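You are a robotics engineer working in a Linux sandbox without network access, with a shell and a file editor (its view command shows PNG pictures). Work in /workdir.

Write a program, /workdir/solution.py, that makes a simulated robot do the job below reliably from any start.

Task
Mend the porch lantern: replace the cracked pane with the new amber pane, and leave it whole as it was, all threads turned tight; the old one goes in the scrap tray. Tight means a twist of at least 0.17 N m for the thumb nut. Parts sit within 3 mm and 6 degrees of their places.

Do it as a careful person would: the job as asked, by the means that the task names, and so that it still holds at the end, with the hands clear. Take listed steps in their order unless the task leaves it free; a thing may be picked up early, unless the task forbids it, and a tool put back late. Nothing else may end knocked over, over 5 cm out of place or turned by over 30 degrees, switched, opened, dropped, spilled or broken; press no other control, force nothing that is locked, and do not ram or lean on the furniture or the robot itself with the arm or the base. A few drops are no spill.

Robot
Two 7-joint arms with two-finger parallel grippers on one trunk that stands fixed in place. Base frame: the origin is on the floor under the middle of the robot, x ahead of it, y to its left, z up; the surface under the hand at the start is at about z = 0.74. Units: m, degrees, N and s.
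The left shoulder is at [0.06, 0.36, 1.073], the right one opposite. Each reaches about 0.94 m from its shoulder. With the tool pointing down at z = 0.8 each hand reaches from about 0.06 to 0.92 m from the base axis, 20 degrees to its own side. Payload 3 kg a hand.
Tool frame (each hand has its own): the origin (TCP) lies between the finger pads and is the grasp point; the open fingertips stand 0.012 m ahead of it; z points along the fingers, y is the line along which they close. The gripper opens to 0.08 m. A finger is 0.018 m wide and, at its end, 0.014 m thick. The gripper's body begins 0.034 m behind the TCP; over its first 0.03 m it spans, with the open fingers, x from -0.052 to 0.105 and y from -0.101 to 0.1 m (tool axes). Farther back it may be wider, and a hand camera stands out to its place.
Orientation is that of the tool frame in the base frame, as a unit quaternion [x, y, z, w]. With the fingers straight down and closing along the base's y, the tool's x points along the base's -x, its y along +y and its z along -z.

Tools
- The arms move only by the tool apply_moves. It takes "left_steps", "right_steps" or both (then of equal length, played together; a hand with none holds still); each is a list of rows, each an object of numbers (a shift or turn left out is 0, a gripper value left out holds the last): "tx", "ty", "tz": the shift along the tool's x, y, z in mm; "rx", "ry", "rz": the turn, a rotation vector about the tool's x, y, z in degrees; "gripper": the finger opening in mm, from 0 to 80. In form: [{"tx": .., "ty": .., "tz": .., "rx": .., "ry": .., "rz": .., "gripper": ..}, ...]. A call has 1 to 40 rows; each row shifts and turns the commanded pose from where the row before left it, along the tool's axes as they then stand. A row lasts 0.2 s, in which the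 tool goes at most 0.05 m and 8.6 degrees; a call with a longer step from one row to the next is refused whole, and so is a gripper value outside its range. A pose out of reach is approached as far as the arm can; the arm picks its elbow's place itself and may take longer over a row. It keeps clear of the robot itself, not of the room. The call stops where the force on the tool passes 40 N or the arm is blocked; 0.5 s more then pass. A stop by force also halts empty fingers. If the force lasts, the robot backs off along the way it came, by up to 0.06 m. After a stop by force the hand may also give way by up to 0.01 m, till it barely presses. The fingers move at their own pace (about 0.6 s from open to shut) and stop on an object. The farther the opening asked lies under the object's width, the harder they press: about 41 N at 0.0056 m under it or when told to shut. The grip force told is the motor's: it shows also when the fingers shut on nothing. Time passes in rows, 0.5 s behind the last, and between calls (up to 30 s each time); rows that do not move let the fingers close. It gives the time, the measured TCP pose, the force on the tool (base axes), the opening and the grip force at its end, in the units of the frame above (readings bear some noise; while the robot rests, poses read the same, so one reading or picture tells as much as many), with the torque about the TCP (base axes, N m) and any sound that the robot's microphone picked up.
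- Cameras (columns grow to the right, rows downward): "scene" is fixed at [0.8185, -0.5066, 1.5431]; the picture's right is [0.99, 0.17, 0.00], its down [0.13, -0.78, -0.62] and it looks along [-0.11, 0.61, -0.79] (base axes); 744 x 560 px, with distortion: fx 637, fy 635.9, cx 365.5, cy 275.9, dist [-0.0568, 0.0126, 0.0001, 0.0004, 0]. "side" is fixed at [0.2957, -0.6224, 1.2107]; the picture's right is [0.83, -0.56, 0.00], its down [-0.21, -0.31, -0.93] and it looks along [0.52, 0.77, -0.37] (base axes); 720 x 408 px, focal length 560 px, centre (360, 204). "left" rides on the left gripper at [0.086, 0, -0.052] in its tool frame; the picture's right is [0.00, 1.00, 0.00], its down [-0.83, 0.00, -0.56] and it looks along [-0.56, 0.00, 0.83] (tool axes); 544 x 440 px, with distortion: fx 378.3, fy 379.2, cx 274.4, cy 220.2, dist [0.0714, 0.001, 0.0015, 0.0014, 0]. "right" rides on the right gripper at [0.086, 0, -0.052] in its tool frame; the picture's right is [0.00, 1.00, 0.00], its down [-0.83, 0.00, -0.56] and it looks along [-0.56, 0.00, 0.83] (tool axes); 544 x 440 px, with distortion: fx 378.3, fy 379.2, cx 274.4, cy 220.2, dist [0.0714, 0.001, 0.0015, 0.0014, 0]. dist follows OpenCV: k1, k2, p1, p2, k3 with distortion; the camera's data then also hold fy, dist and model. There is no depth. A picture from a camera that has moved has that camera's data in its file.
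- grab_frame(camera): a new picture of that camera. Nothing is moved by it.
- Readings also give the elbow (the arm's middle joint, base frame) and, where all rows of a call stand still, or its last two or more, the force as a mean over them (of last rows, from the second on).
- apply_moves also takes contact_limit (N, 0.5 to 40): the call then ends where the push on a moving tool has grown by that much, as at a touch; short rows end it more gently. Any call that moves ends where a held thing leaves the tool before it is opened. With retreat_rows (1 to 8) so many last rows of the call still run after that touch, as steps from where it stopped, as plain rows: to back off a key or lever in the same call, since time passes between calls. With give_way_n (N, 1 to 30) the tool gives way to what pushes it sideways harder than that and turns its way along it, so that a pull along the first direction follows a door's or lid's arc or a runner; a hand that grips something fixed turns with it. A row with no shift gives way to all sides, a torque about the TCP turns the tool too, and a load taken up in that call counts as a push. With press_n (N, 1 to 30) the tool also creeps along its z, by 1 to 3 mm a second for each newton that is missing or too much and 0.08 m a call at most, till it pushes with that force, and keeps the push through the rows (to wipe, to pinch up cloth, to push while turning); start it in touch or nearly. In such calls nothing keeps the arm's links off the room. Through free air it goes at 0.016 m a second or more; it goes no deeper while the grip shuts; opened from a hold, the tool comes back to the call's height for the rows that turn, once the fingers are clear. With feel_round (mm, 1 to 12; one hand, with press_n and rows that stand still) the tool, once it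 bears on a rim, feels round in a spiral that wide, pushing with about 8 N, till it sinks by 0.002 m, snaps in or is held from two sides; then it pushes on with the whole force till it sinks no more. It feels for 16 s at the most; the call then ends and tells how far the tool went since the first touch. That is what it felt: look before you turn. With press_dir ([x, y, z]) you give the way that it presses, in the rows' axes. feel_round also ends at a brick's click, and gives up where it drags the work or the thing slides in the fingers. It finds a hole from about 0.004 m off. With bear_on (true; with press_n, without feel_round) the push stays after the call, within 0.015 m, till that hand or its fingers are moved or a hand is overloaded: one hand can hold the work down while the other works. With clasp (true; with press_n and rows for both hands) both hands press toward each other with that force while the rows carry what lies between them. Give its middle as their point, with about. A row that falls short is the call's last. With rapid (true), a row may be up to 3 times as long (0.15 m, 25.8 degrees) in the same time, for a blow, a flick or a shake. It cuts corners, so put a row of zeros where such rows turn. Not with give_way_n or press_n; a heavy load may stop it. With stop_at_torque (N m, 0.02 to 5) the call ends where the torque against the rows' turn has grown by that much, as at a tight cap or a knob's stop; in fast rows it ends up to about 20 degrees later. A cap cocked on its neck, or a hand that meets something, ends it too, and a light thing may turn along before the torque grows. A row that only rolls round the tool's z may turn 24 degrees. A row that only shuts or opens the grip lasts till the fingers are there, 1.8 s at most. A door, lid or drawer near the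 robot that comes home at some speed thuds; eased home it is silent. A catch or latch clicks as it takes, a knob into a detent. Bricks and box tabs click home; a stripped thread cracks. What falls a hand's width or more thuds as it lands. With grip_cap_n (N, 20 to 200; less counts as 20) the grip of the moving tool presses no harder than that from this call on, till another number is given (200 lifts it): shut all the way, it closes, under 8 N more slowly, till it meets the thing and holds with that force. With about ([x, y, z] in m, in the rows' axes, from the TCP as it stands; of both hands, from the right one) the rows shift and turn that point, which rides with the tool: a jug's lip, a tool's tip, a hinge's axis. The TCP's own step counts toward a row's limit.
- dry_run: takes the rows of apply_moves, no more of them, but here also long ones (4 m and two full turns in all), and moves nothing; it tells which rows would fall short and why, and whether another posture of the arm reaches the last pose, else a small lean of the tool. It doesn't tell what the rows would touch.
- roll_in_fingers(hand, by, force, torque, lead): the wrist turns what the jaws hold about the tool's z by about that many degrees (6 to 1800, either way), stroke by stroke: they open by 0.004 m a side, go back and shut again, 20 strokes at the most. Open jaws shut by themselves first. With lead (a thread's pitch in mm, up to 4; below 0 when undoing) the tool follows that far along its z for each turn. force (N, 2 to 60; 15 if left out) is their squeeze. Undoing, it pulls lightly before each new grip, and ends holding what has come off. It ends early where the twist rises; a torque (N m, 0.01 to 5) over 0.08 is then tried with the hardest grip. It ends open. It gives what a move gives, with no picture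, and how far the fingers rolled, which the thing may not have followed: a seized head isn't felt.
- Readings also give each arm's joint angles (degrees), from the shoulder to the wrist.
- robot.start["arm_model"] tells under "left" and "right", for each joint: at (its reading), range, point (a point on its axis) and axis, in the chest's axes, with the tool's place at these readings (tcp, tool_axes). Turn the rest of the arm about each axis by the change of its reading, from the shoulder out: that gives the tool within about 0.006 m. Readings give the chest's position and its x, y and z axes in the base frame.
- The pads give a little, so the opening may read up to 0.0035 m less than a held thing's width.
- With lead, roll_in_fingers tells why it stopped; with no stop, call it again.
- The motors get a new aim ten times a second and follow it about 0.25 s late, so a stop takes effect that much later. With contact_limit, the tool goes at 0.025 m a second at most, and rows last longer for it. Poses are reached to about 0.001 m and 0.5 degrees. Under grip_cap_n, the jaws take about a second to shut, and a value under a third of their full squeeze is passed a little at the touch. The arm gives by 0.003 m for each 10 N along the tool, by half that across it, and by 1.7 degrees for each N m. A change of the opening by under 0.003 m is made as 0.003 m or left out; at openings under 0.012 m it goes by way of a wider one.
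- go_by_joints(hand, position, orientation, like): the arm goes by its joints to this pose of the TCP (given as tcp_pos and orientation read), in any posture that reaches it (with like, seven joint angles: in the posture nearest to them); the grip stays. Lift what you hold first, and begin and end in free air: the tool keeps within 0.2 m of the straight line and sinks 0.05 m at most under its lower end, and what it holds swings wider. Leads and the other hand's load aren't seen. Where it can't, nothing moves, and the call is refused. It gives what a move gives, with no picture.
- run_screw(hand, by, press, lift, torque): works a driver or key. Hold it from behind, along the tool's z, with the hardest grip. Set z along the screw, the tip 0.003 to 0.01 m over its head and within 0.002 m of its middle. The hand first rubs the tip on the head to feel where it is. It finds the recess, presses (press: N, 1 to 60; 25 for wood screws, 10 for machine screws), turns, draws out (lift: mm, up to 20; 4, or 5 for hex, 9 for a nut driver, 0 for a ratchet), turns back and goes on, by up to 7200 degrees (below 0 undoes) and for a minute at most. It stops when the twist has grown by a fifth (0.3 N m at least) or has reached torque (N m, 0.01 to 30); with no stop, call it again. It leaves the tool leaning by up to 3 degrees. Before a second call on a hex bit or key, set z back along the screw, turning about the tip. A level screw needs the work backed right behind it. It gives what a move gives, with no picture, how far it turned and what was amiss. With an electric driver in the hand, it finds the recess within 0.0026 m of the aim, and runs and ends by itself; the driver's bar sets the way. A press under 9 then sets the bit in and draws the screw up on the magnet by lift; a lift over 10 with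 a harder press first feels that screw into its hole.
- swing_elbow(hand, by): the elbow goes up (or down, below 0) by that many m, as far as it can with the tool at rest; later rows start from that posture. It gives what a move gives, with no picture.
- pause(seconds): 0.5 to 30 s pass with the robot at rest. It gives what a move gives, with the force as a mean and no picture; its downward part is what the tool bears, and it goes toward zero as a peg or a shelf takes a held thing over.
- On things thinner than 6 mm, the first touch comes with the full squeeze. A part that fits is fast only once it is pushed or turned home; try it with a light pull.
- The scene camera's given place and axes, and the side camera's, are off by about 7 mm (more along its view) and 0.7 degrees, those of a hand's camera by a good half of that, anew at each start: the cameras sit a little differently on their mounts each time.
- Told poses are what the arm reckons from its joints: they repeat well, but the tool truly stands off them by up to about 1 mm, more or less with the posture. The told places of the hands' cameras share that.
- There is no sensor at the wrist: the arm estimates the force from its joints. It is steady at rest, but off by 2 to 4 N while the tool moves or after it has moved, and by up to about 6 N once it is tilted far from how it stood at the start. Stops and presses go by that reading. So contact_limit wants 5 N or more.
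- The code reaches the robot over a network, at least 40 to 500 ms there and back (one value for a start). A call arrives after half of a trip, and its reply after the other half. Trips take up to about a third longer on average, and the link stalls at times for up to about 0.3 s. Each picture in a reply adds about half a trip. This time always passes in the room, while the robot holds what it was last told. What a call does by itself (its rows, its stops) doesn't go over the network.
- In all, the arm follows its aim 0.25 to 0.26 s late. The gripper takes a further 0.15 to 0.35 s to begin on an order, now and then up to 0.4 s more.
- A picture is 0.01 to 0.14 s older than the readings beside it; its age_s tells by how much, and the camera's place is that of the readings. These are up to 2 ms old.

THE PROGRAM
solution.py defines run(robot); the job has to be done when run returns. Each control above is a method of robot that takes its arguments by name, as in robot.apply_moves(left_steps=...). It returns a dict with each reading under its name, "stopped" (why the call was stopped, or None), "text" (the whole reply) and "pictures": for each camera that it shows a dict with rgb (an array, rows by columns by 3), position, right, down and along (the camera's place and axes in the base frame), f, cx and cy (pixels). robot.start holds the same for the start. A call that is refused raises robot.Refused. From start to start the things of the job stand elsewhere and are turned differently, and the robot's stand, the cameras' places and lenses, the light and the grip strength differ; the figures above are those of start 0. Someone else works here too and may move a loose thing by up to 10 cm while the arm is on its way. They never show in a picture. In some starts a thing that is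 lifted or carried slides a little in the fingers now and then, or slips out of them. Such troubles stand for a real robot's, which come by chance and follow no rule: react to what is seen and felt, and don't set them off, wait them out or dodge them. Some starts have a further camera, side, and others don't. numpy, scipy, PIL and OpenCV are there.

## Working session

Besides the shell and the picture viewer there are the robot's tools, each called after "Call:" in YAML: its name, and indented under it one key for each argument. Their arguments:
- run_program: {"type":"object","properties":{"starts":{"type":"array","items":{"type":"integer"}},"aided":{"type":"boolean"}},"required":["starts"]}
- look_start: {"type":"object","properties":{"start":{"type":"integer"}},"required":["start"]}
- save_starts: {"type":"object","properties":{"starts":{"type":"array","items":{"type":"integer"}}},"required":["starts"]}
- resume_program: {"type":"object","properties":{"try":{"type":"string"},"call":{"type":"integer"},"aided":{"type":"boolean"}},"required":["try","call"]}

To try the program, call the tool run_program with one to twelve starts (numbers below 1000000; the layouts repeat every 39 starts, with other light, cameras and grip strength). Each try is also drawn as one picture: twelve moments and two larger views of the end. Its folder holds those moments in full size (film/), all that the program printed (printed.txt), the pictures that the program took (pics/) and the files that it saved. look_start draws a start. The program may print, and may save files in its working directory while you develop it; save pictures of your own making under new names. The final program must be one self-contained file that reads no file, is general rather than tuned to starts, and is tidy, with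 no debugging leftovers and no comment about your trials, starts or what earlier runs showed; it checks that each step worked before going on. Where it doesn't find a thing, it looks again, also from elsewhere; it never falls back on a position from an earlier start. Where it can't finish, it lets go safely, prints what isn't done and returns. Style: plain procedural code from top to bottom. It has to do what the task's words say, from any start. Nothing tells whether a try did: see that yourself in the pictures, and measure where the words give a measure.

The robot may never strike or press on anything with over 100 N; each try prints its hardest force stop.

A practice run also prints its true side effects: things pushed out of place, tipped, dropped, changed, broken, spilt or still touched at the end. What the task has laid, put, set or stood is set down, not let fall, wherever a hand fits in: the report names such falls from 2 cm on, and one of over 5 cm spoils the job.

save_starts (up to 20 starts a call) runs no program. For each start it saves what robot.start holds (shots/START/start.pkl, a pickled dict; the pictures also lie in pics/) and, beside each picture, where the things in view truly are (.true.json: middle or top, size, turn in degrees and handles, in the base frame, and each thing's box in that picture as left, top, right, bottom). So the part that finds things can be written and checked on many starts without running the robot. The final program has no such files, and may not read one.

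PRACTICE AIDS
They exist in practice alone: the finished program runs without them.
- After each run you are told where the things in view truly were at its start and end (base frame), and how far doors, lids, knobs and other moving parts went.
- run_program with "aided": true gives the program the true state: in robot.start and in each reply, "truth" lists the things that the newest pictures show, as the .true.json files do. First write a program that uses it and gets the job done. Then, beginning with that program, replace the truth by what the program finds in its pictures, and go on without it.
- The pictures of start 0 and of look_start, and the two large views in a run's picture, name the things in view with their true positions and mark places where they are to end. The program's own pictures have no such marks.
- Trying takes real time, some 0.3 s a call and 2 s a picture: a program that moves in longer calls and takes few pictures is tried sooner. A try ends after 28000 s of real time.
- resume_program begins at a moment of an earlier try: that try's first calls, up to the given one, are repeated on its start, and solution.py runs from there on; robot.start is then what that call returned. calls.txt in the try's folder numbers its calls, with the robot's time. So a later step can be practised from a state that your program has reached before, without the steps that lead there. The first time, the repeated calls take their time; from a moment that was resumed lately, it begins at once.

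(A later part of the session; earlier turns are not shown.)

```bash
cd /workdir && sed -n 360,610p src/job.py
```

```text
        for nut in sorted(see_nuts_on(view, TABLE), key=lambda nut: apart(nut, place)):
            sight = on_level(view, project(view, nut), ROOF_TOP)
            if not over_roof(sight) and nut[0] < state["home"][0] + 0.12 and 0.06 < apart(nut, lantern) < 0.55:
                return nut
    raise RuntimeError("a nut is not to be seen")


def roll_nut(nut, yaw, pinch):
    """Grips the nut across with the hand leaning one way and sets it down leaning the other way.

    The pinch is where the nut's middle lies in the tool's frame.
    """
    for angle, opening in ((-33.0, 0), (48.0, 38)):
        lean = np.array([0, angle, 0])
        over = at(nut[:2] - (pointing_down(yaw, lean) @ pinch)[:2], TABLE + 0.034)
        settle("left", over, yaw, lean)
        move("left", at(over, TABLE + 0.016), yaw, lean, contact_limit=6)
        grip("left", opening)
        shift("left", 0.018 * UP)


def turn_nut_over(flat):
    """Takes the gripped nut to a roomy place and rolls it off its rim, or first on to its rim if it lies flat."""
    place = free_place("left", state["work"][:2] + (-0.02, 0.36), 0.125, state["lantern"], 0.3)
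    yaw = bearing(SHOULDER["left"], place) + 90
    if park_nut("left", place, yaw):
        if flat:
            roll_nut(place, yaw, (0.006, 0, 0.0096))
        roll_nut(place, yaw, (-0.003, 0, 0.007))


def centre_nut():
    """Grips the nut on the table anew from another side. True if it is then upright and centred in the fingers."""
    here, flat = tool("left")[0], reading("left", "gripper_width") > 0.019
    let_go("left", 36, 0.06)
    upright = see_nut(picture("left"), at(here, TABLE + 0.014, 0)) is not None
    move("left", here, contact_limit=10)
    for swing in (90, -90):
        spin("left", swing)
        if grip("left", 0) > 0.019:
            if not upright:
                turn_nut_over(flat and swing > 0)
            return upright
        grip("left", 36)
    let_go("left", 44)
    return False


def fetch_nut():
    """Leaves a nut in the left hand. One that lies awkwardly or out of reach is first put somewhere handier."""
    work, missed = state["work"], 0
    for _ in range(16):
        nut = find_nut()
        state["nut"] = nut[:2]
        if apart(nut, state["lantern"]) < ELBOW_ROOM:
            away = nut + (ELBOW_ROOM + 0.03) * heading(bearing(nut, state["lantern"]))
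            move_lantern(at(free_place(nearest_hand(away), away[:2], 0.09, nut), *work[2:]))
        hand = "left" if reaches("left", *nut[:2]) and nut[1] > -0.28 else "right"
        displaced, facing = apart(state["lantern"], work) > 0.06, bearing(nut, state["lantern"])
        if hand == "right" or missed or displaced and apart(nut, work) < ELBOW_ROOM + 0.005:
            place = parking_place(work) if hand == "left" else free_place("left", work[:2] - (0.1, 0.18), 0.04, work)
            yaw = handy_yaw(hand, nut, facing + (0, 45, 0, 90, -22, 22, -67, 67)[missed % 8])
            missed = missed + 1 if grasp_loose_nut(hand, nut, TABLE + 0.015, yaw, 44) is None else 0
            if not missed and not park_nut(hand, place):
                clear_roof()
        elif displaced:
            move_lantern(work)
        elif grasp_loose_nut(hand, nut, TABLE + 0.015, handy_yaw(hand, nut, facing, span=105) - 45, 44) is None:
            missed = 1
        elif centre_nut():
            return
    raise RuntimeError("a nut could not be picked up")


def start_nut(index):
    """Sets a nut on that stud and gives it its first turn. True if it then sits there."""
    fetch_nut()
    start = stroke_ends(stud_place(index, 0))[1]
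    stud = None
    for _ in range(3):
        guess = stud_place(index, STUD_TOP)
        travel("left", at(guess, OVER_LANTERN), start)
        stud = see_stud(picture("left"), guess)
        if stud is not None or not holding("left"):
            break
        find_lantern("left")
    if stud is None and holding("left"):
        raise RuntimeError("a stud is not to be seen")
    if not holding("left") or not settle("left", at(stud, STUD_TOP + 0.024), start, within=0.0005) or not holding("left"):
        park_nut("left", state["nut"])
        return False
    move("left", at(stud, STUD_TOP + 0.006), start, contact_limit=8)
    if holding("left") and tool("left")[0][2] > STUD_TOP + 0.0135:
        feel_round("left", 3)
    if holding("left"):
        shift("left", -0.002 * UP)
        spin("left", -90, 6)
    state["nut"] = stud[:2]
    if abs(lantern_turn()) > 20:
        raise RuntimeError("a nut has jammed on its stud")
    top = at(stud_place(index, 0), NUT_TOP + 0.006, 0)
    nut = see_nut(look("left", top, -90, 0.12), top)
    return nut is not None and apart(nut, top) < 0.004


def tighten(index):
    """Screws the nut down till the lantern turns along with it or the fingers keep slipping, both past the twist asked for."""
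    start, stops = stroke_ends(stud_place(index, 0))[1], 0
    run_nut(grasp_nut_on_stud(index, NUT_TOP + 0.0058, start), -(THREAD - 90 - 120))
    lantern_turn()
    for _ in range(16):
        grasp_nut_on_stud(index, NUT_TOP, start - 90)
        shift("left", -0.003 * UP)
        stops += spin("left", -45, 3, stop_at_torque=0.22)
        spin("left", -20, 2)
        if lantern_turn() < -8 or stops > 7:
            top = at(stud_place(index, 0), NUT_TOP, 0)
            nut = see_nut(look("left", top, -90, 0.12), top, 0.0029)
            return nut is not None and nut[2] < NUT_TOP + 0.0015
    return False


def put_nuts_on():
    for index in (1, 0):
        for _ in range(8):
            keep_lantern_near("left")
            if start_nut(index):
                break
            clear_roof()
        else:
            raise RuntimeError("a nut would not go on its stud")
        if not tighten(index):
            raise RuntimeError("a nut would not go tight on the roof")
        state["screwed"][index] = True


# The roof

def find_roof():
    """The roof on the lantern, seated or not, or on the table."""
    roof, lantern = state["roof"], state["lantern"]
    if apart(roof, lantern) < 0.13:
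        found = see_roof(look("right", lantern, 0, 0.2), at(lantern, POST_TOP + 0.006, roof[3]), 0.006)
        if found is not None:
            return found
    return seek("right", see_roof, at(roof, TABLE, roof[3]), "the roof")


def park_roof(place):
    for _ in range(7):
        roof = state["roof"] = find_roof()
        on_table = roof[2] < TABLE + 0.01
        if on_table and apart(roof, place) < 0.02:
            return
        hand = nearest_hand(roof) if on_table else "right"
        outward = handy_yaw(hand, place, bearing(place, state["lantern"]))
        yaw = handy_yaw(hand, roof, bearing(roof, state["lantern"])) if on_table else outward
        if grasp_knob(hand, roof, yaw) is not None:
            if shift(hand, 0.02 * UP, step=0.005) and not holding(hand):
                let_go(hand, 64)
                continue
            set_down(hand, at(place, TABLE + KNOB), outward, 64)
            state["roof"] = at(tool(hand)[0], TABLE, roof[3] + tool(hand)[1] - yaw)
    raise RuntimeError("the roof could not be set aside")


def take_roof_off():
    keep_lantern_near("right")
    state["roof"] = state["lantern"]
    park_roof(free_place("right", state["work"][:2] + (-0.08, -0.185), 0.08, state["lantern"]))
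    state["roofed"] = False


def roof_is_seated(roof):
    if abs(roof[2] - POST_TOP) > 0.002:
        return False
    state["lantern"] = at(roof, POST_TOP, wrap(roof[3], state["lantern"][3], 180))
    for index in (0, 1):
        stud = stud_place(index, STUD_TOP)
        if see_stud(look("right", stud, 90, 0.12, 20), stud) is None:
            return False
    return True


def put_roof_on():
    for _ in range(6):
        roof = state["roof"] = find_roof()
        if roof_is_seated(roof):
            state["roofed"] = True
            return
        hand, lantern, first = "right", state["lantern"], 90
        if roof[2] < TABLE + 0.01:
            hand = nearest_hand(roof)
            lantern = find_lantern(hand)
            first = handy_yaw(hand, roof, bearing(roof, lantern))
        roof = grasp_knob(hand, roof, first)
        if roof is None:
            continue
        twist = roof[3] - first
        yaw = handy_yaw(hand, lantern, lantern[3] - twist, 180)
        travel(hand, at(lantern, OVER_LANTERN), yaw)
        here = tool(hand)[0]
        state["roof"] = at(here, POST_TOP, yaw + twist)
        if holding(hand):
            gripped = at(here, here[2] - KNOB, tool(hand)[1] + twist)
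            held = see_held_roof(picture(hand), gripped)
            held = gripped if held is None else held
            goal = lantern[:3] + here - held[:3]
            yaw = tool(hand)[1] + wrap(lantern[3] - held[3], 0, 180)
            if settle(hand, goal + 0.018 * UP, yaw, within=0.0005):
                move(hand, goal - 0.004 * UP, yaw, contact_limit=8)
                if holding(hand) and tool(hand)[0][2] > goal[2] + 0.004:
                    feel_round(hand, 4)
        if holding(hand) and tool(hand)[0][2] > goal[2] + 0.016:
            shift(hand, -0.04 * UP, contact_limit=8)
        let_go(hand, 64)
    raise RuntimeError("the roof would not go on")


# A pane that has slipped out of the fingers

def find_loose_pane(guess, cracked):
    """The middle and axes of the cracked or the whole pane outside the lantern, on which two looks agree."""
    lantern = state["lantern"]
    walls = [lantern + (0, 0, 0, state["side"] + yaw) for yaw in (-90, 0, 90)]
    views = [(guess, -90), (guess, 90)] + [(lantern[:3] + distance * heading(angle), yaw) for distance, angle, yaw in (
        (0.1, 0, 180), (0.25, 0, 0), (0.34, -50, 0), (0.25, 60, 0), (0.13, 180, 0), (0.2, -90, 90), (0.14, 90, -90))]
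    for place, yaw in views:
        view = look(nearest_hand(place), at(place, TABLE), yaw, 0.36, 18)
        for pane in sorted(see_loose_panes(view, walls), key=lambda pane: apart(pane, guess)):
            normal = rotation(pane[3:])[:, 2]
            facing = bearing(normal * np.sign(normal @ (view["position"] - pane[:3])), (0, 0))
            if abs(normal[2]) > 0.8:
                facing = bearing(pane, lantern) if apart(pane, lantern) < 0.22 else 0
            view = look(nearest_hand(pane), pane, facing, 0.25)
            for seen in see_loose_panes(view, walls):
                axes = rotation(seen[3:])
                cracks = see_cracks(view, seen[:3], axes[:, 0], axes[:, 1], 0.36)
                if np.linalg.norm((seen - pane)[:3]) < 0.015 and cracks is not None and (cracks > CRACKED / 3) == cracked:
                    return seen[:3], axes
    raise RuntimeError("the dropped pane is not to be seen")


def draw_lantern_from(pane):
    """Draws the open lantern by its back wall away from the pane that leans on it."""
    lantern = find_lantern("right")
    inward = heading(lantern[3] + state["side"])
    way = 0.1 * (inward if (pane - lantern[:3]) @ inward < 0.03 else -inward)
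    if apart(pane, lantern) > 0.16 or apart(lantern[:3] + way, state["work"]) > 0.155:
        raise RuntimeError("the dropped pane stands where it cannot be laid flat")
    if grasp_wall(180, 24):
```

```bash
cd /workdir && cat src/motion.py; cat dev/ev.sh dev/dl.sh; cat build.sh
```

```text
"""Mends the porch lantern: thumb nuts and roof off, cracked pane into the tray, new pane in, roof and nuts on.

Lengths are in m, angles in degrees and finger openings in mm. A pose is (x, y, z, yaw) in the base frame.
"""
import cv2
import numpy as np
from scipy.ndimage import map_coordinates
from scipy.optimize import least_squares
from scipy.spatial.transform import Rotation

TABLE = 0.74
SEAT, POST_TOP, ROOF_TOP, STUD_TOP, NUT_TOP = TABLE + np.array([0.018, 0.138, 0.142, 0.151, 0.156])
PANE_W, PANE_H, PANE_T = 0.083, 0.119, 0.003
SIDE = 0.046  # from the lantern's middle to its panes and studs
KNOB = 0.038  # the grip on the knob, above the roof's underside
NUT_GRIP = TABLE + 0.1615  # the lowest grip on a nut at which the gripper's body clears the knob
THREAD = 2190  # a nut's turn from tight to free
STROKE = 288
OVER_LANTERN, OVER_WITH_PANE, LOW_WITH_PANE = TABLE + np.array([0.22, 0.29, 0.17])
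ELBOW_ROOM = 0.19  # from the lantern's middle to where a hand can work on the table
SHOULDER = {"left": np.array([0.06, 0.36]), "right": np.array([0.06, -0.36])}
NEAR, FAR = 0.315, 0.78  # a hand's reach from its shoulder with the fingers down
REST = {"left": np.array([0.44, 0.62, 1.12]), "right": np.array([0.48, -0.6, 1.12])}
UP = np.array([0.0, 0.0, 1.0])
UPRIGHT = np.zeros(3)

state = {}


# Geometry

def wrap(angle, near=0.0, period=360.0):
    return (angle - near + period / 2) % period - period / 2 + near


def heading(yaw):
    return np.array([np.cos(np.radians(yaw)), np.sin(np.radians(yaw)), 0.0])


def turn(yaw):
    return np.column_stack([heading(yaw), heading(yaw + 90), UP])


def rotation(vector):
    return Rotation.from_rotvec(vector, degrees=True).as_matrix()


def at(xy, *rest):
    return np.array([xy[0], xy[1], *rest], float)


def apart(a, b):
    return np.hypot(a[0] - b[0], a[1] - b[1])


def bearing(a, b):
    return np.degrees(np.arctan2(b[1] - a[1], b[0] - a[0]))


def pointing_down(yaw, lean=UPRIGHT):
    """The tool's axes with the fingers down and the camera looking towards the yaw."""
    return turn(yaw) @ np.diag([-1.0, 1.0, -1.0]) @ rotation(lean)


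def nearest_hand(place):
    """The hand nearest to the place, unless its arm cannot fold that far."""
    return min(SHOULDER, key=lambda hand: (apart(SHOULDER[hand], place) < NEAR, apart(SHOULDER[hand], place)))


def reaches(hand, x, y):
    distance = apart(SHOULDER[hand], (x, y))
    return (distance > NEAR) & (distance < FAR)


def mid_yaw(hand, place):
    """The middle of the wrist's range at that place."""
    return bearing(SHOULDER[hand], place) + (-45 if hand == "left" else 45)


def handy_yaw(hand, place, yaw, period=360.0, span=150.0):
    middle = mid_yaw(hand, place)
    return np.clip(wrap(yaw, middle, period), middle - span, middle + span)


# Moving the hands. The moves return True if they were stopped.

def reading(hand, name):
    return state["now"][hand + "_" + name]


def tool(hand):
    """The tool's position, its yaw as far as the wrist is wound, and its lean."""
    position = np.array(reading(hand, "tcp_pos"), float)
    axes = Rotation.from_quat(reading(hand, "orientation")).as_matrix()
    wrist = reading(hand, "joint angles")[6] * (1 if hand == "left" else -1)
    yaw = np.degrees(np.arctan2(-axes[0, 1] - axes[1, 0], axes[1, 1] - axes[0, 0]))
    yaw = wrap(yaw, wrist + bearing(SHOULDER[hand], position))
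    return position, yaw, Rotation.from_matrix(pointing_down(yaw).T @ axes).as_rotvec(degrees=True)


def play(hand, rows, **options):
    rows = [{key: float(value) for key, value in row.items()} for row in rows]
    for first in range(0, len(rows), 40):
        state["now"] = state["robot"].apply_moves(**{hand + "_steps": rows[first:first + 40]}, **options)
        if state["now"]["stopped"]:
            return True
    return False


def move(hand, position, yaw=None, lean=UPRIGHT, step=0.04, opening=None, **options):
    start, first_yaw, first_lean = tool(hand)
    way, swing, tip = position - start, 0.0 if yaw is None else yaw - first_yaw, lean - first_lean
    count = int(max(np.linalg.norm(way) / step, np.hypot(swing, np.linalg.norm(tip)) / 7.5)) + 1
    rows, axes = [], pointing_down(first_yaw, first_lean)
    for part in np.arange(1, count + 1) / count:
        goal = pointing_down(first_yaw + part * swing, first_lean + part * tip)
        values = [*axes.T @ way * 1000 / count, *Rotation.from_matrix(axes.T @ goal).as_rotvec(degrees=True)]
        rows.append(dict(zip(("tx", "ty", "tz", "rx", "ry", "rz"), values)))
        axes = goal
    if opening is not None:
        rows[0]["gripper"] = opening
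    return play(hand, rows, **options)


def settle(hand, position, yaw, lean=UPRIGHT, within=0.0007, **options):
    """Goes to the pose and corrects what is left. True if the tool is there."""
    if move(hand, position, yaw, lean, **options):
        return False
    for _ in range(8):
        here, yaw_now, lean_now = tool(hand)
        if np.linalg.norm(here - position) < within and np.linalg.norm([yaw_now - yaw, *lean_now - lean]) < 0.45:
            return True
        if move(hand, here + 0.6 * (position - here), yaw_now + 0.6 * (yaw - yaw_now), lean_now + 0.6 * (lean - lean_now)):
            return False
    return np.linalg.norm(tool(hand)[0] - position) < 0.003


def shift(hand, by, step=0.02, **options):
    count = int(np.linalg.norm(by) / step) + 1
    values = pointing_down(*tool(hand)[1:]).T @ by * 1000 / count
    return play(hand, [dict(zip(("tx", "ty", "tz"), values))] * count, **options)


def spin(hand, degrees, rate=24.0, **options):
    """Rolls the tool about its own axis, anticlockwise from above."""
    count = int(abs(degrees) / rate - 1e-6) + 1
    return play(hand, [{"rz": -degrees / count}] * count, **options)


def feel_round(hand, width):
    play(hand, [{}] * 3, press_n=8, feel_round=width)


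def grip(hand, opening):
    play(hand, [{"gripper": opening}])
    state["shut"][hand] = opening == 0
    return reading(hand, "gripper_width")


def holding(hand):
    return state["shut"][hand] and reading(hand, "gripper_width") > 0.001


def let_go(hand, opening, rise=0.04):
    grip(hand, opening)
    shift(hand, rise * UP)


def safe_height(hand):
    return OVER_WITH_PANE if holding(hand) and reading(hand, "gripper_width") < 0.006 else OVER_LANTERN


def straighten(hand):
    """Brings the elbow back over the arm once it has wandered, so that the wrist has its full range."""
    joints = reading(hand, "joint angles")
    if abs(joints[2]) < 40 and abs(joints[1] * np.sin(np.radians(joints[2]))) < 12:
        return
    here, yaw, _ = tool(hand)
    move(hand, at(here, max(here[2], OVER_WITH_PANE)), yaw)
    sense, ahead = 1 if hand == "left" else -1, bearing(SHOULDER[hand], here)
    like = [-sense * ahead, joints[1] * np.cos(np.radians(joints[2])), 0, joints[3], 0, joints[5], sense * (yaw - ahead)]
    try:
        state["now"] = state["robot"].go_by_joints(hand=hand, position=reading(hand, "tcp_pos"),
                                                   orientation=reading(hand, "orientation"), like=[float(a) for a in like])
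    except state["robot"].Refused:
        state["now"] = state["robot"].swing_elbow(hand=hand, by=0.1)


def travel(hand, position, yaw, opening=None):
    """Up, across and down, once the other hand is out of the way."""
    if state["working"] not in (None, hand):
        rest(state["working"])
    state["working"] = hand
    if opening is not None:
        state["shut"][hand] = False
    if not holding(hand):
        straighten(hand)
    here, yaw_now, _ = tool(hand)
    safe, step = safe_height(hand), 0.03 if holding(hand) else 0.045
    if here[2] < safe - 0.005 and move(hand, at(here, safe), yaw_now, step=step):
        return True
    if move(hand, at(position, max(position[2], safe)), yaw, step=step, opening=opening):
        return True
    return position[2] < safe - 0.005 and move(hand, position, yaw, contact_limit=12)


def rest(hand):
    travel(hand, REST[hand], 0.0)
    state["working"] = None
#!/bin/sh
for d in runs/$1_*; do echo "== ${d#runs/}: $(grep -E 'left the tool|MISS|False|regrip_pane t|clear_roof t|pick_up_pane t|turn_nut_over t|sound' $d/log.txt | sed 's/the held thing left the tool.*/SLIP/; s/  */ /g' | cut -c1-60 | tr '\n' ';')"; done
#!/bin/sh
grep -vE 'see_pane_top|see_frame|see_table|see_tray|see_new_pane|straighten' runs/$1/log.txt | sed 's/the force on the tool changed.*/F/; s/the torque grew.*/TQ/' | cut -c1-${2:-150}
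#!/bin/sh
cd /workdir; cat src/motion.py src/vision.py src/things.py src/job.py "$@" > solution.py && python -m py_compile solution.py && wc -l solution.py
```

```bash
cd /workdir && cat src/vision.py src/things.py
```

```text
# Cameras

def mounted(view, mount):
    """The view with its camera shifted and turned by the error of its mount."""
    position, axes = view["told"]
    return dict(view, position=position + axes @ mount[:3], axes=axes @ rotation(mount[3:]))


def developed(shot, mount):
    """A hand camera's picture above the fingers, white-balanced and smoothed; the mount may be None if unknown."""
    rgb = shot["rgb"][:330].astype(np.float32)
    grey = np.ptp(rgb, axis=2) < 0.22 * rgb.max(axis=2)
    cast = rgb[grey].mean(axis=0) if grey.mean() > 0.05 else np.ones(3, np.float32)
    axes = Rotation.from_matrix(np.column_stack([shot["right"], shot["down"], shot["along"]])).as_matrix()
    lens = np.array([[shot["f"], 0, shot["cx"]], [0, shot.get("fy", shot["f"]), shot["cy"]], [0, 0, 1]])
    view = {"rgb": cv2.GaussianBlur(rgb * (cast.mean() / cast), (0, 0), 0.7), "lens": lens,
            "dist": np.array(shot.get("dist", np.zeros(5)), float), "told": (np.array(shot["position"]), axes),
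            "slack": 0.006 if mount is None else 0.0}
    return mounted(view, np.zeros(6) if mount is None else mount)


def project(view, points):
    local = (points - view["position"]) @ view["axes"]
    x, y = np.moveaxis(local[..., :2] / np.maximum(local[..., 2:], 0.001), -1, 0)
    k1, k2, p1, p2, k3 = view["dist"]
    r2 = np.minimum(x * x + y * y, 2.0)
    swell = 1 + r2 * (k1 + r2 * (k2 + r2 * k3))
    bent = [x * swell + 2 * p1 * x * y + p2 * (r2 + 2 * x * x), y * swell + p1 * (r2 + 2 * y * y) + 2 * p2 * x * y]
    return np.stack(bent, axis=-1) * np.diag(view["lens"])[:2] + view["lens"][:2, 2]


def ray(view, pixel):
    flat = cv2.undistortPoints(np.array([[pixel]], float), view["lens"], view["dist"]).ravel()
    return view["axes"] @ np.append(flat, 1.0)


def on_level(view, pixel, z):
    way = ray(view, pixel)
    return view["position"] + way * (z - view["position"][2]) / way[2]


def sample(view, pixels):
    """Colours at a 2-d array of pixels, NaN outside the picture."""
    return cv2.remap(view["rgb"], pixels.astype(np.float32), None, cv2.INTER_LINEAR, borderValue=(np.nan,) * 3)


def patch(view, middle, first, second, half, cell):
    """The picture as it falls on a rectangle in the room, and that rectangle's points."""
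    a, b = (np.arange(-round(size / cell), round(size / cell) + 1) * cell for size in half)
    points = middle + a[:, None, None] * np.asarray(first) + b[None, :, None] * np.asarray(second)
    return sample(view, project(view, points)), points


def tint(rgb):
    """Warmth (0 for grey, 1 for no blue) and hue (0 for red, 1 for yellow)."""
    red, green, blue = np.moveaxis(np.nan_to_num(rgb), -1, 0)
    return (red - blue) / np.maximum(np.maximum(red, green), 30), (green - blue) / np.maximum(red - blue, 1)


# Outlines: rows of a point, the edge's direction, and 1, -1 or 0 for more, less or any glow on its left

GLOW = np.array([1.0, 0.2, -0.6], np.float32)


def polygon(corners, z, shade, spacing=0.004):
    rows = []
    for start, end in zip(np.array(corners), np.roll(corners, -1, axis=0)):
        length = np.linalg.norm(end - start)
        count = max(round(length / spacing), 1)
        rows += [[*start + (end - start) * (k + 0.5) / count, z, *(end - start) / length, 0, shade] for k in range(count)]
    return np.array(rows)


def box(length, width, z, shade, middle=(0, 0), spacing=0.004):
    corners = np.array([[-1, -1], [1, -1], [1, 1], [-1, 1]]) * (length / 2, width / 2) + middle
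    return polygon(corners, z, shade, spacing)


def circle(radius, z, shade, count=24):
    return np.array([[*radius * heading(a)[:2], z, *heading(a + 90), shade] for a in np.arange(count) * 360 / count])


def placed(outline, pose):
    axes = turn(pose[3])
    return np.column_stack([outline[:, :3] @ axes.T + pose[:3], outline[:, 3:6] @ axes.T, outline[:, 6]])


def edges(view, outline, reach):
    """For each outline point: the strongest edge nearby, its normal, whether there is one, and whether it is in view."""
    pixels = project(view, outline[:, :3])
    along = project(view, outline[:, :3] + 0.0005 * outline[:, 3:6]) - pixels
    along /= np.linalg.norm(along, axis=1, keepdims=True) + 1e-9
    across = along[:, ::-1] * (1, -1)
    steps = np.arange(-2 * reach - 2, 2 * reach + 3) / 2
    line = pixels[:, None] + steps[:, None] * across[:, None]
    profile = np.mean([sample(view, line + k * along[:, None]) for k in (-1.5, 0, 1.5)], axis=0)
    shown = np.isfinite(profile).all(axis=(1, 2))
    slope, steps, shade = np.nan_to_num(profile[:, 4:] - profile[:, :-4]), steps[2:-2], outline[:, 6:]
    strength = np.where(shade == 0, np.sqrt((slope ** 2).mean(axis=2)), shade * (slope @ GLOW))
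    before, peak, after = strength[:, :-2], strength[:, 1:-1], strength[:, 2:]
    merit = np.where((peak >= before) & (peak > after) & (peak > 2.5), np.sqrt(np.abs(peak)), 0)
    best = np.arange(len(outline)), np.argmax(merit * np.exp(-(steps[1:-1] / reach) ** 2), axis=1)
    bend = np.minimum(before[best] - 2 * peak[best] + after[best], -1e-6)
    offset = steps[1:-1][best[1]] + np.clip((before[best] - after[best]) / bend / 4, -0.5, 0.5)
    return pixels + offset[:, None] * across, across, shown & (merit[best] > 0), shown


def misses(view, outline, marks):
    pixels, across, found, _ = marks
    return ((project(view, outline[:, :3]) - pixels) * across).sum(axis=1) * found


def fit(view, outline, pose, slack):
    """The pose (x, y, z, yaw) laid on the picture's edges, and the share of the outline that they bear out."""
    level, scale = pose[2], np.array([0.001, 0.001, 0.001, 1.0])
    for reach in (6, 3, 2):
        marks = edges(view, placed(outline, pose), reach)

        def cost(change):
            trial = pose + change * scale
            miss = misses(view, placed(outline, trial), marks)
            return np.concatenate([miss / np.sqrt(1 + (3 * miss / reach) ** 2), [(trial[2] - level) / slack], 0.03 * change])

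        pose = pose + least_squares(cost, np.zeros(4), max_nfev=15).x * scale
    close = marks[2] & (np.abs(misses(view, placed(outline, pose), marks)) < 1.0)
    return pose, close.sum() / max(marks[3].sum(), 0.6 * len(outline))


def candidates(view, outline, guess, reach, swing, count, cell=0.002):
    """The poses within reach and swing of the guess at which the outline best matches the picture's edges."""
    size, rim = int(reach / cell) + 1, int(np.linalg.norm(outline[:, :2], axis=1).max() / cell) + 2
    slopes, fields = {}, {}
    for z in set(outline[:, 2]):
        flat = patch(view, guess[:3] + z * UP, (1, 0, 0), (0, 1, 0), [(size + rim) * cell] * 2, cell / 2)[0]
        flat = cv2.GaussianBlur(flat, (5, 5), 1.0)
        slopes[z] = [np.nan_to_num(slope[::2, ::2]) for slope in np.gradient(flat, axis=(0, 1))]
    yaws = guess[3] + np.arange(-swing, swing + 1, 2.0)
    scores = np.zeros((len(yaws), 2 * size + 1, 2 * size + 1), np.float32)
    for score, yaw in zip(scores, yaws):
        for z, (x, y, _, dx, dy, _, shade) in zip(outline[::2, 2], placed(outline[::2], np.array([0, 0, 0, yaw]))):
            key = z, round(np.degrees(np.arctan2(dy, dx)) / 15) % 24, shade
            if key not in fields:
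                cos, sin, _ = heading(key[1] * 15).astype(np.float32)
                across, along = cos * slopes[z][1] - sin * slopes[z][0], cos * slopes[z][0] + sin * slopes[z][1]
                along = np.abs(along).mean(axis=2)
                across = np.maximum(shade * (across @ GLOW), 0) if shade else np.abs(across).mean(axis=2)
                fields[key] = np.maximum(across - along, 0) / (across + along + 1.5)
            row, column = rim + round(x / cell), rim + round(y / cell)
            score += fields[key][row:row + 2 * size + 1, column:column + 2 * size + 1]
    poses = []
    for _ in range(count):
        layer, row, column = np.unravel_index(np.argmax(scores), scores.shape)
        poses.append(np.array([guess[0] + (row - size) * cell, guess[1] + (column - size) * cell, guess[2], yaws[layer]]))
        scores[max(layer - 4, 0):layer + 5, max(row - 2, 0):row + 3, max(column - 2, 0):column + 3] = 0
    return poses


def match(view, outline, guess, reach, swing, slack=0.0002):
    """The best fit near the guess; slack is how unsure its height is."""
    levels = np.arange(-int(slack / 0.003), int(slack / 0.003) + 1) * 0.006
    fits = [fit(view, outline, pose, slack) for level in levels
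            for pose in candidates(view, outline, guess + (0, 0, level, 0), reach, swing, 4)]
    return max(fits, key=lambda found: found[1])


def solve_mount(views, outline, poses):
    """The error of the camera's mount that brings several views of the standing lantern into accord."""
    scale = np.array([0.003, 0.003, 0.006, 0.35, 0.35, 0.35, 0.001, 0.001, 1.0])
    values = np.append(np.zeros(6), np.mean(poses, axis=0)[[0, 1, 3]])
    for spread in (20.0, 1.0, 0.6):
        marks = [edges(view, placed(outline, pose), 2) for view, pose in zip(views, poses)]

        def cost(change):
            trial = values + change * scale
            shape = placed(outline, np.insert(trial[6:], 2, POST_TOP))
            miss = np.concatenate([misses(mounted(view, trial[:6]), shape, mark) for view, mark in zip(views, marks)])
            return np.concatenate([miss / np.sqrt(1 + (miss / spread) ** 2), 1.5 * (trial / scale)[:6]])

        values = values + least_squares(cost, np.zeros(9)).x * scale
        views, poses = [mounted(view, values[:6]) for view in views], [np.insert(values[6:], 2, POST_TOP)] * len(views)
    return values[:6], poses[0]


# The things of the job, as the cameras see them

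SEARCH = 0.16  # how far round a guess a thing is looked for
CRACKED = 0.02  # the share of dark lines from which a pane counts as cracked
STUDS = np.array([[-SIDE, SIDE], [SIDE, -SIDE]])
ROOF = np.vstack([box(0.1286, 0.1286, 0.003, 0), circle(0.036, 0.004, 0, 32), circle(0.017, 0.047, 0)])
ROOF_WITH_NUTS = np.vstack([ROOF] + [placed(circle(0.01185, 0.018, 1), at(stud, 0, 0)) for stud in STUDS])
ROOF_WITH_HOLES = np.vstack([ROOF] + [placed(circle(0.0045, 0.004, 0, 12), at(stud, 0, 0)) for stud in STUDS])
NUT, UPTURNED_NUT = (np.vstack([circle(0.01185, z, 1, 36), circle(0.0034, 0, -1, 12)]) for z in (0, -0.005))
PANE_TOP = np.vstack([box(PANE_W, PANE_T, 0, 1)] + [box(PANE_W, PANE_T, 0, 1, spacing=1)[1::2]] * 3)
WALL = np.vstack([box(PANE_W, PANE_T, -0.001, 1, (0, SIDE), 0.006), box(0.018, 0.018, 0, 0, (SIDE, SIDE), 0.002)])
FRAME = np.vstack([placed(WALL, at((0, 0), 0, yaw)) for yaw in (0, 90, 180, 270)])
TRAY = np.vstack([box(0.154, 0.123, 0.025, -1), box(0.16, 0.13, 0.025, 1), box(0.15, 0.119, 0.004, 1)])
STAND = box(0.11, 0.06, 0.03, 0, spacing=0.003)
FLAT_PANE = box(PANE_H, PANE_W, PANE_T / 2, 1)
WALL_HULL = np.vstack([box(0.016, 0.1, z, 0, (SIDE, 0)) for z in (0, SEAT - POST_TOP)])
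CORNERS = np.array([[-1, -1, 0], [1, -1, 0], [1, 1, 0], [-1, 1, 0]]) * (PANE_W / 2, PANE_H / 2, 0)
PANE_RIM = np.linspace(CORNERS, np.roll(CORNERS, -1, axis=0), 6, endpoint=False).reshape(-1, 3)


def ring(view, middle, radius):
    """The colours in view on a level circle."""
    points = middle + radius * np.array([[heading(angle) for angle in range(0, 360, 15)]])
    colours = sample(view, project(view, points))[0]
    return colours[np.isfinite(colours[:, 0])]


def warm_share(colours):
    return np.mean(tint(colours)[0] > 0.28) if colours.size else 0.5


def see_roof(view, guess, slack=0.0002):
    """The roof's pose, turned so that its holes lie at STUDS and as near to the guess as that allows."""
    pose, share = match(view, ROOF, guess, SEARCH, 45, max(slack, view["slack"]))
    if share < 0.6 or warm_share(ring(view, pose[:3] + 0.004 * UP, 0.044)) > 0.4:
        return None
    marks = np.ones(2)
    for quarter in (0, 1):
        for hole in STUDS:
            middle = pose[:3] + turn(pose[3] + 90 * quarter) @ at(hole, 0.004)
            spot, around = ring(view, middle, 0.0028), ring(view, middle, 0.015)
            if len(spot) and len(around):
                marks[quarter] = max(marks[quarter], np.abs(spot - np.median(around, axis=0)).mean())
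    return at(pose, pose[2], wrap(pose[3] + 90 * (marks[1] > 2.5 * marks[0] + 2), guess[3], 180))


def see_held_roof(view, guess):
    """The pose of the roof in the fingers, which may have slid down from the guess."""
    fits = [fit(view, ROOF_WITH_HOLES, guess - (0, 0, slide, 0), 0.002) for slide in np.arange(5) * 0.002]
    pose, share = fit(view, ROOF_WITH_HOLES, max(fits, key=lambda found: found[1])[0], 0.002)
    return pose if share > 0.42 else None


def see_frame(view, guess):
    """The pose of the open lantern's top."""
    pose, share = match(view, FRAME, guess, SEARCH, 44)
    return pose if share > 0.45 else None


def see_tray(view, guess):
    pose, share = match(view, TRAY, guess, SEARCH, 90)
    return pose if share > 0.4 and warm_share(ring(view, pose[:3] + 0.025 * UP, 0.059)) < 0.45 else None


def see_pane_top(view, guesses):
    top, share = max((fit(view, PANE_TOP, guess, 0.0002) for guess in guesses), key=lambda found: found[1])
    strip = patch(view, top[:3], heading(top[3]), UP, (0.035, 0), 0.002)[0]
    return top if share > 0.45 and warm_share(strip[np.isfinite(strip[..., 0])]) > 0.7 else None


def see_new_pane(view, guess):
    """The pose of the top edge of the pane in its stand, and then the pane's lean."""
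    found = []
    for stand in candidates(view, STAND, at(guess, TABLE, guess[3]), SEARCH, 90, 16):
        stand, share = fit(view, STAND, stand, 0.0002)
        across = heading(stand[3] + 90)
        guesses = [at(stand[:3] + off * across, TABLE + 0.127, stand[3]) for off in (-0.006, 0, 0.006)]
        top = see_pane_top(view, guesses) if share > 0.6 else None
        if top is not None:
            along, aside, _ = (top - stand)[:3] @ turn(stand[3])
            lean = np.degrees(aside / PANE_H)
            face = patch(view, top[:3] - 0.02 * UP, heading(top[3]), UP, (0.035, 0), 0.002)[0]
            warmth, hue = np.median(tint(face), axis=(1, 2))
            if abs(along) < 0.005 and abs(lean) < 4.5 and warmth > 0.435 and hue > 0.43:
                found.append((share + warmth, np.append(top, lean)))
    return max(found, key=lambda pair: pair[0], default=(0, None))[1]


def see_nut(view, guess, slack=0.0002):
    """The pose of an upright nut's top."""
    pose, share = match(view, NUT, guess, 0.008, 0, slack)
    upright = share > max(0.6, match(view, UPTURNED_NUT, guess, 0.008, 0, slack)[1])
    return pose if upright and warm_share(ring(view, pose[:3], 0.008)) > 0.75 else None


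def blobs(view, mask, z):
    """Middle, width, length and lengthwise direction of each compact patch of the mask, were it at that height."""
    mask = cv2.morphologyEx(mask.astype(np.uint8), cv2.MORPH_OPEN, np.ones((3, 3)))
    found = []
    for rim in cv2.findContours(mask, cv2.RETR_EXTERNAL, cv2.CHAIN_APPROX_NONE)[0]:
        hull = cv2.moments(cv2.convexHull(rim))
        whole = rim.min() > 0 and (rim.max(axis=0) < np.flip(mask.shape) - 1).all()
        if whole and hull["m00"] > 15 and cv2.contourArea(rim) > 0.75 * hull["m00"]:
            centre = np.array([hull["m10"], hull["m01"]]) / hull["m00"]
            slant = np.degrees(np.arctan2(2 * hull["mu11"], hull["mu20"] - hull["mu02"])) / 2
            middle, further = on_level(view, centre, z), on_level(view, centre + heading(slant)[:2], z)
            pixel = (middle - view["position"]) @ view["axes"][:, 2] / view["lens"][0, 0]
            found.append((middle, *(np.sort(cv2.minAreaRect(rim)[1]) + 1) * pixel, heading(bearing(middle, further))))
    return found


def see_stud(view, guess):
    """The top of a bare stud that stands out of the roof."""
    for middle, width, length, _ in blobs(view, tint(view["rgb"])[0] > 0.28, (ROOF_TOP + STUD_TOP) / 2):
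        if apart(middle, guess) < 0.005 and 0.004 < width < 0.009 and length < 0.015:
            return at(middle, STUD_TOP)
    return None


def see_nuts_on(view, level):
    """The middles of the nuts that lie on that level, flat or on their rims, singly or touching each other."""
    warmth, hue = tint(view["rgb"])
    nuts = []
    for middle, width, length, along in blobs(view, (warmth > 0.33) & (hue > 0.59), level + 0.009):
        parts = [middle] if length < 0.036 else [middle + end * (length / 2 - 0.012) * along for end in (-1, 1)]
        sized = (0.0125 if length < 0.036 else 0.02) < width < 0.032 and 0.021 < length < 0.058
        if sized and all(warm_share(ring(view, part, 0.021)) < 0.55 for part in parts):
            nuts += parts
    return nuts


def see_cracks(view, middle, across, along, warmth=0.5):
    """The share of dark lines in the pane that lies in those directions, or None if there is no pane."""
    face = patch(view, middle, across, along, (0.022, 0.025), 0.0005)[0]
    glow = face @ GLOW
    if not np.isfinite(glow).all() or np.mean(tint(face)[0] > warmth) < 0.6:
        return None
    return np.mean(glow < 0.85 * cv2.GaussianBlur(glow, (0, 0), 10))


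def fit_pane(view, rim, stray):
    """The middle and rotation vector of a pane with those pixels on its rim, and the share of them that bear it out.

    The stray tells how far each pixel of the picture is from where a pane can be.
    """
    sight = cv2.undistortPoints(rim[:, None], view["lens"], view["dist"])

    def cost(pose):
        points = pose[:3] + PANE_RIM @ rotation(pose[3:]).T
        local = (points[:4] - view["position"]) @ view["axes"]
        corners = local[:, :2] / local[:, 2:]
        sides = np.roll(corners, -1, axis=0) - corners
        inside = ((sight - corners) * sides[:, ::-1] * (1, -1)).sum(axis=2) / np.linalg.norm(sides, axis=1)
        outside = map_coordinates(stray, project(view, points).T[::-1], order=1)
        height = points[:, 2].min() - TABLE - PANE_T / 2
        return np.concatenate([(inside * np.sign(inside.sum())).min(axis=1) * view["lens"][0, 0], 2 * outside, [1000 * height] * 6])

    middle = on_level(view, rim.mean(axis=0), TABLE + 0.03)
    best = min((least_squares(cost, np.append(middle, start), x_scale=[0.001] * 3 + [1] * 3, loss="soft_l1", max_nfev=30)
                for start in Rotation.random(30, random_state=0).as_rotvec(degrees=True)), key=lambda result: result.cost)
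    return best.x, np.mean(np.abs(best.fun) < 2.5)


def see_loose_panes(view, walls):
    """The middles and rotation vectors of what may be panes, in any posture, other than the lantern's walls."""
    hidden = np.zeros(view["rgb"].shape[:2], np.uint8)
    for wall in walls:
        cv2.fillConvexPoly(hidden, cv2.convexHull(project(view, placed(WALL_HULL, wall)[:, :3]).astype(np.int32)), 1)
    hidden[[0, -1]] = hidden[:, [0, -1]] = 1
    warmth, hue = tint(view["rgb"])
    amber = (warmth > 0.36) & (hue > 0.4) & (warmth * view["rgb"][..., 0] > 0.5 * np.median(view["rgb"]))
    amber = cv2.morphologyEx(amber.astype(np.uint8), cv2.MORPH_CLOSE, np.ones((5, 5)))
    amber = cv2.morphologyEx(amber, cv2.MORPH_OPEN, np.ones((5, 5)))
    stray, unsure = cv2.distanceTransform(1 - (amber | hidden), cv2.DIST_L2, 5), cv2.dilate(hidden, np.ones((5, 5)))
    count, labels = cv2.connectedComponents(amber & ~hidden)
    panes = []
    for blob in (labels == label for label in range(1, count)):
        if 1500 < blob.sum() < 50000 and np.median(warmth[blob]) > 0.455 and np.median(hue[blob]) > 0.48:
            rim = cv2.findContours(blob.astype(np.uint8), cv2.RETR_EXTERNAL, cv2.CHAIN_APPROX_NONE)[0][0][:, 0]
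            rim = rim[unsure[rim[:, 1], rim[:, 0]] == 0]
            if len(rim) > 130:
                panes.append(fit_pane(view, rim[::len(rim) // 65].astype(float), stray))
    return [pane for pane, share in panes if share > 0.85]


def see_flat_pane(view, guess):
    """The pose of a pane that lies flat on the table, with the yaw along its length."""
    pose, share = match(view, FLAT_PANE, at(guess, TABLE, 0), 0.08, 90)
    return pose if share > 0.7 and warm_share(ring(view, pose[:3], 0.035)) > 0.7 else None


def see_table_edge(view, guess):
    """Where the table ends on the right."""
    strip, points = patch(view, guess, heading(90), heading(0), (0.08, 0.1), 0.001)
    change = np.abs(np.gradient(np.median(strip, axis=1), axis=0)).sum(axis=1)
    return points[np.argmax(np.nan_to_num(change)), 0, 1]


def see_pane_tip(view, position, axes):
    """The line of sight, in the tool's frame, to the lower corner of the pane in the fingers."""
    near_edge = position + np.array([[PANE_W / 2, 0, 0.04], [PANE_W / 2, 0, 0.18]]) @ axes.T
    (column, row), (top_column, top_row) = project(view, near_edge)
    rows = np.arange(row, max(top_row, 1), -0.25)
    columns = np.interp(rows, (top_row, row), (top_column, column))[:, None] + np.arange(-16, 16.1, 0.25)
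    strip = sample(view, np.dstack([columns, np.broadcast_to(rows[:, None], columns.shape)]))
    chroma = strip[..., 0] - strip[..., 2]
    peak = np.median(chroma[:40].max(axis=1))
    labels = cv2.connectedComponents((chroma > peak / 2).astype(np.uint8))[1]
    pane = labels == labels[0, np.argmax(chroma[0])]
    last = np.flatnonzero(pane.any(axis=1))[-1]
    end = slice(last - 24, last - 7)
    if peak < 30 or not 24 < last < len(rows) - 1 or not 4 < pane[end].sum(axis=1).mean() / 4 < 11:
        return None
    tip = columns[end][pane[end]].mean(), rows[last] - 1.5  # blur shortens the thin edge
    return (view["position"] - position) @ axes, ray(view, tip) @ axes


def see_clearance(view, middle):
    """Points of the table round the middle, and how far each lies from anything but bare table."""
    flat, points = patch(view, at(middle, TABLE), (1, 0, 0), (0, 1, 0), (0.3, 0.3), 0.002)
    light = cv2.GaussianBlur(np.log(flat.mean(axis=2) + 15), (5, 5), 1.0)
    bare = (np.hypot(*np.gradient(light)) < 0.04) & (np.abs(tint(flat)[0]) < 0.2)
    return points, cv2.distanceTransform(np.pad(bare, 1).astype(np.uint8), cv2.DIST_L2, 5)[1:-1, 1:-1] * 0.002
```

```bash
cd /workdir && cat dev/vt.py | head -60; cat dev/wrap.py; grep -n -A8 "put_lantern_back" runs/059_start70/log.txt | head -30
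```

```text
import sys,glob,pickle,time,numpy as np,cv2
exec(open('src/motion.py').read()); exec(open('src/vision.py').read()); exec(open('src/things.py').read())
np.set_printoptions(precision=2,suppress=True,linewidth=200)
def load(f,mount=np.zeros(6)):
    d=pickle.load(open(f,'rb')); h,p=list(d['pictures'].items())[0]
    return developed(p,mount),d,h
def tr(d,name): return [t for t in d['truth'] if t['name']==name and 'centre' in t]
def draw(view,outl,sc=1.0,txt=''):
    im=np.clip(255*(np.clip(view['rgb'],0,255)/255)**0.75,0,255).astype(np.uint8)[:,:,::-1]; im=cv2.resize(im,None,fx=sc,fy=sc,interpolation=cv2.INTER_CUBIC)
    if outl is not None:
        m=edges(view,outl,2); ok=m[2]&(np.abs(misses(view,outl,m))<1)
        for p,o in zip(project(view,outl[:,:3]),ok):
            if np.abs(p).max()<2000: cv2.circle(im,tuple(((p+0.5)*sc*16-8).astype(int)),int(16*max(1,sc/2)),(0,255,0) if o else (0,0,255),-1,cv2.LINE_AA,4)
    cv2.putText(im,txt,(4,14),0,0.45,(0,255,255),1); return im
def sheet(ims,n,out='v/a.png'):
    while len(ims)%n: ims.append(ims[0]*0)
    cv2.imwrite(out,np.vstack([np.hstack(ims[i:i+n]) for i in range(0,len(ims),n)]))
def tpose(t,dz): return np.array([*t['centre'][:2],t['centre'][2]-dz,t['yaw']+90.])
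def calib(run,ROOF,verbose=False):
    fs=sorted(glob.glob(run+'/*_mend.pkl'))[3:]; M={}
    for h in('left','right'):
        L=[load(f) for f in fs]; L=[l for l in L if l[2]==h]
        if not L: continue
        T=tpose(tr(L[0][1],'lantern roof')[0],0.027)
        ps=[match(l[0],ROOF,T,0.012,4,0.004)[0] for l in L]
        m,p=solve_mount([l[0] for l in L],ROOF,ps,np.zeros(6)); M[h]=m; M[h+'p']=p
        if verbose:
            e=np.array([fit(mounted(l[0],m),ROOF,p,0.004)[0]-p for l in L])*[1000,1000,1000,1]
            print(run[5:],h[0],m*[1000,1000,1000,1,1,1],'err',(p-T)[[0,1,3]]*[1000,1000,1],'scatter',np.abs(e).max(0))
    return M
def mm_off(v,O,reach=5):
    m=edges(v,O,reach); n=np.cross(O[:,3:6],UP); g=((project(v,O[:,:3]+0.001*n)-project(v,O[:,:3]))*m[1]).sum(1)
    return np.where(m[2],-misses(v,O,m)/g,np.nan)
MM=pickle.load(open('dev/mounts.pkl','rb'))
def loadc(f):
    v,d,h=load(f); return mounted(v,MM[f.rsplit('/',1)[0],h]),d,h
def L(f):
    if '*' in f: f=sorted(glob.glob(f))[0]
    d=pickle.load(open(f,'rb')); h,p=list(d['pictures'].items())[0]
    return developed(p,d['mount']),d,h
def P(run,n): return L('runs/%s/%03d_*.pkl'%(run,n))


# ---- development logging ----
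import pickle, sys, time, traceback
def log(*a):
    with open('log.txt','a') as f: print(*a,file=f)
def _fmt(x):
    if isinstance(x,np.ndarray): return '['+' '.join(('%.4f'%v if abs(v)<2 else '%.1f'%v) for v in x.ravel()[:9])+']'
    if isinstance(x,(list,tuple)): return '('+','.join(_fmt(v) for v in x)+')'
    if isinstance(x,dict): return 'view'
    if isinstance(x,(float,np.floating)): return '%.4g'%x
    return getattr(x,'__name__',str(x))
_D={'depth':0,'n':0,'truth':None}
def _truth(p,names):
    ts=[t for t in _D['truth'] or [] if t['name'] in names and 'centre' in t]
    if not ts or p is None: return ''
    t=min(ts,key=lambda t:apart(t['centre'],p))
    return ' T:%s d%s z%.3f y%.0f t%s'%(t['name'].split()[-1],np.round((p[:2]-t['centre'][:2])*1000,1).tolist(),t['centre'][2],t['yaw'],t['tilt'])
def picture(hand):
    r=state['robot'].grab_frame(camera=hand); _D['n']+=1; _D['truth']=r.get('truth'); f=sys._getframe(1)
    while f.f_code.co_name in('look','w','grasp','seek'): f=f.f_back
    pickle.dump({**state['now'],**r,'mount':state['mounts'].get(hand),'state':{k:v for k,v in state.items() if k not in('robot','now')}},open('%03d_%s.pkl'%(_D['n'],f.f_code.co_name),'wb'))
    return developed(r['pictures'][hand],state['mounts'].get(hand))
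_NAMES={'see_flat_pane':['amber pane','cracked pane'],'see_held_roof':['lantern roof'],'see_roof':['lantern roof'],'see_frame':['lantern frame'],'see_tray':['scrap tray'],'see_new_pane':['amber pane'],'see_nut':['thumb nut']}
def _wrap(name,enter):
    g=globals()[name]
    def w(*a,**k):
        ind=' '*_D['depth']
        if enter: log(ind+'> %s t%.0f'%(name,state['now']['clock']),*[_fmt(x) for x in a])
        _D['depth']+=1; _D['q']=''
        try: r=g(*a,**k)
        finally: _D['depth']-=1
        if r is not None or not enter: log(ind+'%s #%d %s%s'%(name,_D['n'],_fmt(r),_D['q'] if not enter else '')+(_truth(r,_NAMES[name]) if name in _NAMES else ''))
        return r
    w.__name__=name; globals()[name]=w
_match=match
def match(*a,**k):
    r=_match(*a,**k); _D['q']=' q%.2f'%r[1]; return r
_play=play
def play(hand,rows,**o):
    r=_play(hand,rows,**o); n=state['now']; snd=[l for l in n['text'].split('\n') if 'sound' in l]
    if r or snd or 'feel_round' in o: log(' '*_D['depth']+'! t%.0f %s %s y%.0f w%s'%(n['clock'],hand[0],_fmt(tool(hand)[0]),tool(hand)[1],reading(hand,'gripper_width')),(n['stopped'] or 'feel'*('feel_round' in o)).split('): ')[-1][:52],*snd)
    return r
for _n in 'pane_is_seated see_flat_pane see_loose_panes see_table_edge see_held_roof see_roof see_frame see_tray see_new_pane see_nut see_stud see_nuts_on see_cracks see_pane_top solve_mount free_place held_pane lies_in_tray set_down'.split(): _wrap(_n,False)
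for _n in 'bring_lantern_near find_cracked_pane take_nuts_off take_roof_off scrap_old_pane fit_new_pane put_roof_on put_nuts_on put_lantern_back move_lantern calibrate unscrew lantern_turn lift_nut_off run_nut clear_roof fetch_nut centre_nut turn_nut_over roll_nut start_nut tighten regrip_pane lower_into_slots lay_in_tray take_new_pane withdraw park_roof pick_up_pane find_loose_pane slide_pane scoop_pane draw_lantern_from fetch_pane'.split(): _wrap(_n,True)
_spin=spin
def spin(hand,deg,rate=24.0,**o):
    a=reading(hand,'ft_torque')[2]; y=tool(hand)[1]; r=_spin(hand,deg,rate,**o)
    if rate<=8: log(' '*_D['depth']+'spin %.0f of %.0f Tz %.3f > %.3f Fz %.1f'%(tool(hand)[1]-y,deg,a,reading(hand,'ft_torque')[2],reading(hand,'wrist_force')[2]))
    return r
_straighten=straighten
def straighten(hand):
    a=reading(hand,'joint angles'); t=state['now']['clock']; p=tool(hand)[0]; _straighten(hand); b=reading(hand,'joint angles')
    if state['now']['clock']>t: log(' '*_D['depth']+'straighten',hand[0],'%.1fs'%(state['now']['clock']-t),np.round(a).astype(int),np.round(b).astype(int),np.round((tool(hand)[0]-p)*1000),state['now']['stopped'] or '')
_grasp=grasp
def grasp(hand,*a):
    r=_grasp(hand,*a); log(' '*_D['depth']+'grasp %s t%.0f %s w%s'%('ok' if r is not None else 'MISS',state['now']['clock'],_fmt(tool(hand)[0]),reading(hand,'gripper_width'))); return r
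_run=run
def run(robot):
    t=time.process_time()
    try: _run(robot)
    except Exception: print(traceback.format_exc()[-700:])
    print('clock',state['now']['clock'],'pics',_D['n'],'cpu %.0f'%(time.process_time()-t))
161:> put_lantern_back t1678
162- free_place #53 [0.7275 0.0447]
163- > move_lantern t1685 [0.7275 0.0447 0.8780 -0.1150]
164-  see_roof #54 [0.4956 0.0174 0.8778 141.3] q0.88 T:roof d[-0.4, -0.6] z0.905 y52 t0
165-  see_roof #55 [0.4954 0.0176 0.8782 141.4] q0.86 T:roof d[-0.6, -0.4] z0.905 y52 t0
166-  grasp ok t1697 [0.4955 0.0180 0.9168] w0.0327
167-  see_roof #56 [0.4950 0.0167 0.8780 -0.0117] q0.91 T:roof d[-1.0, -0.3] z0.905 y-90 t0
168-  see_roof #57 [0.4948 0.0167 0.8780 0.1424] q0.89 T:roof d[-1.2, -0.3] z0.905 y-90 t0
169-  grasp ok t1723 [0.4952 0.0170 0.9159] w0.0327
```

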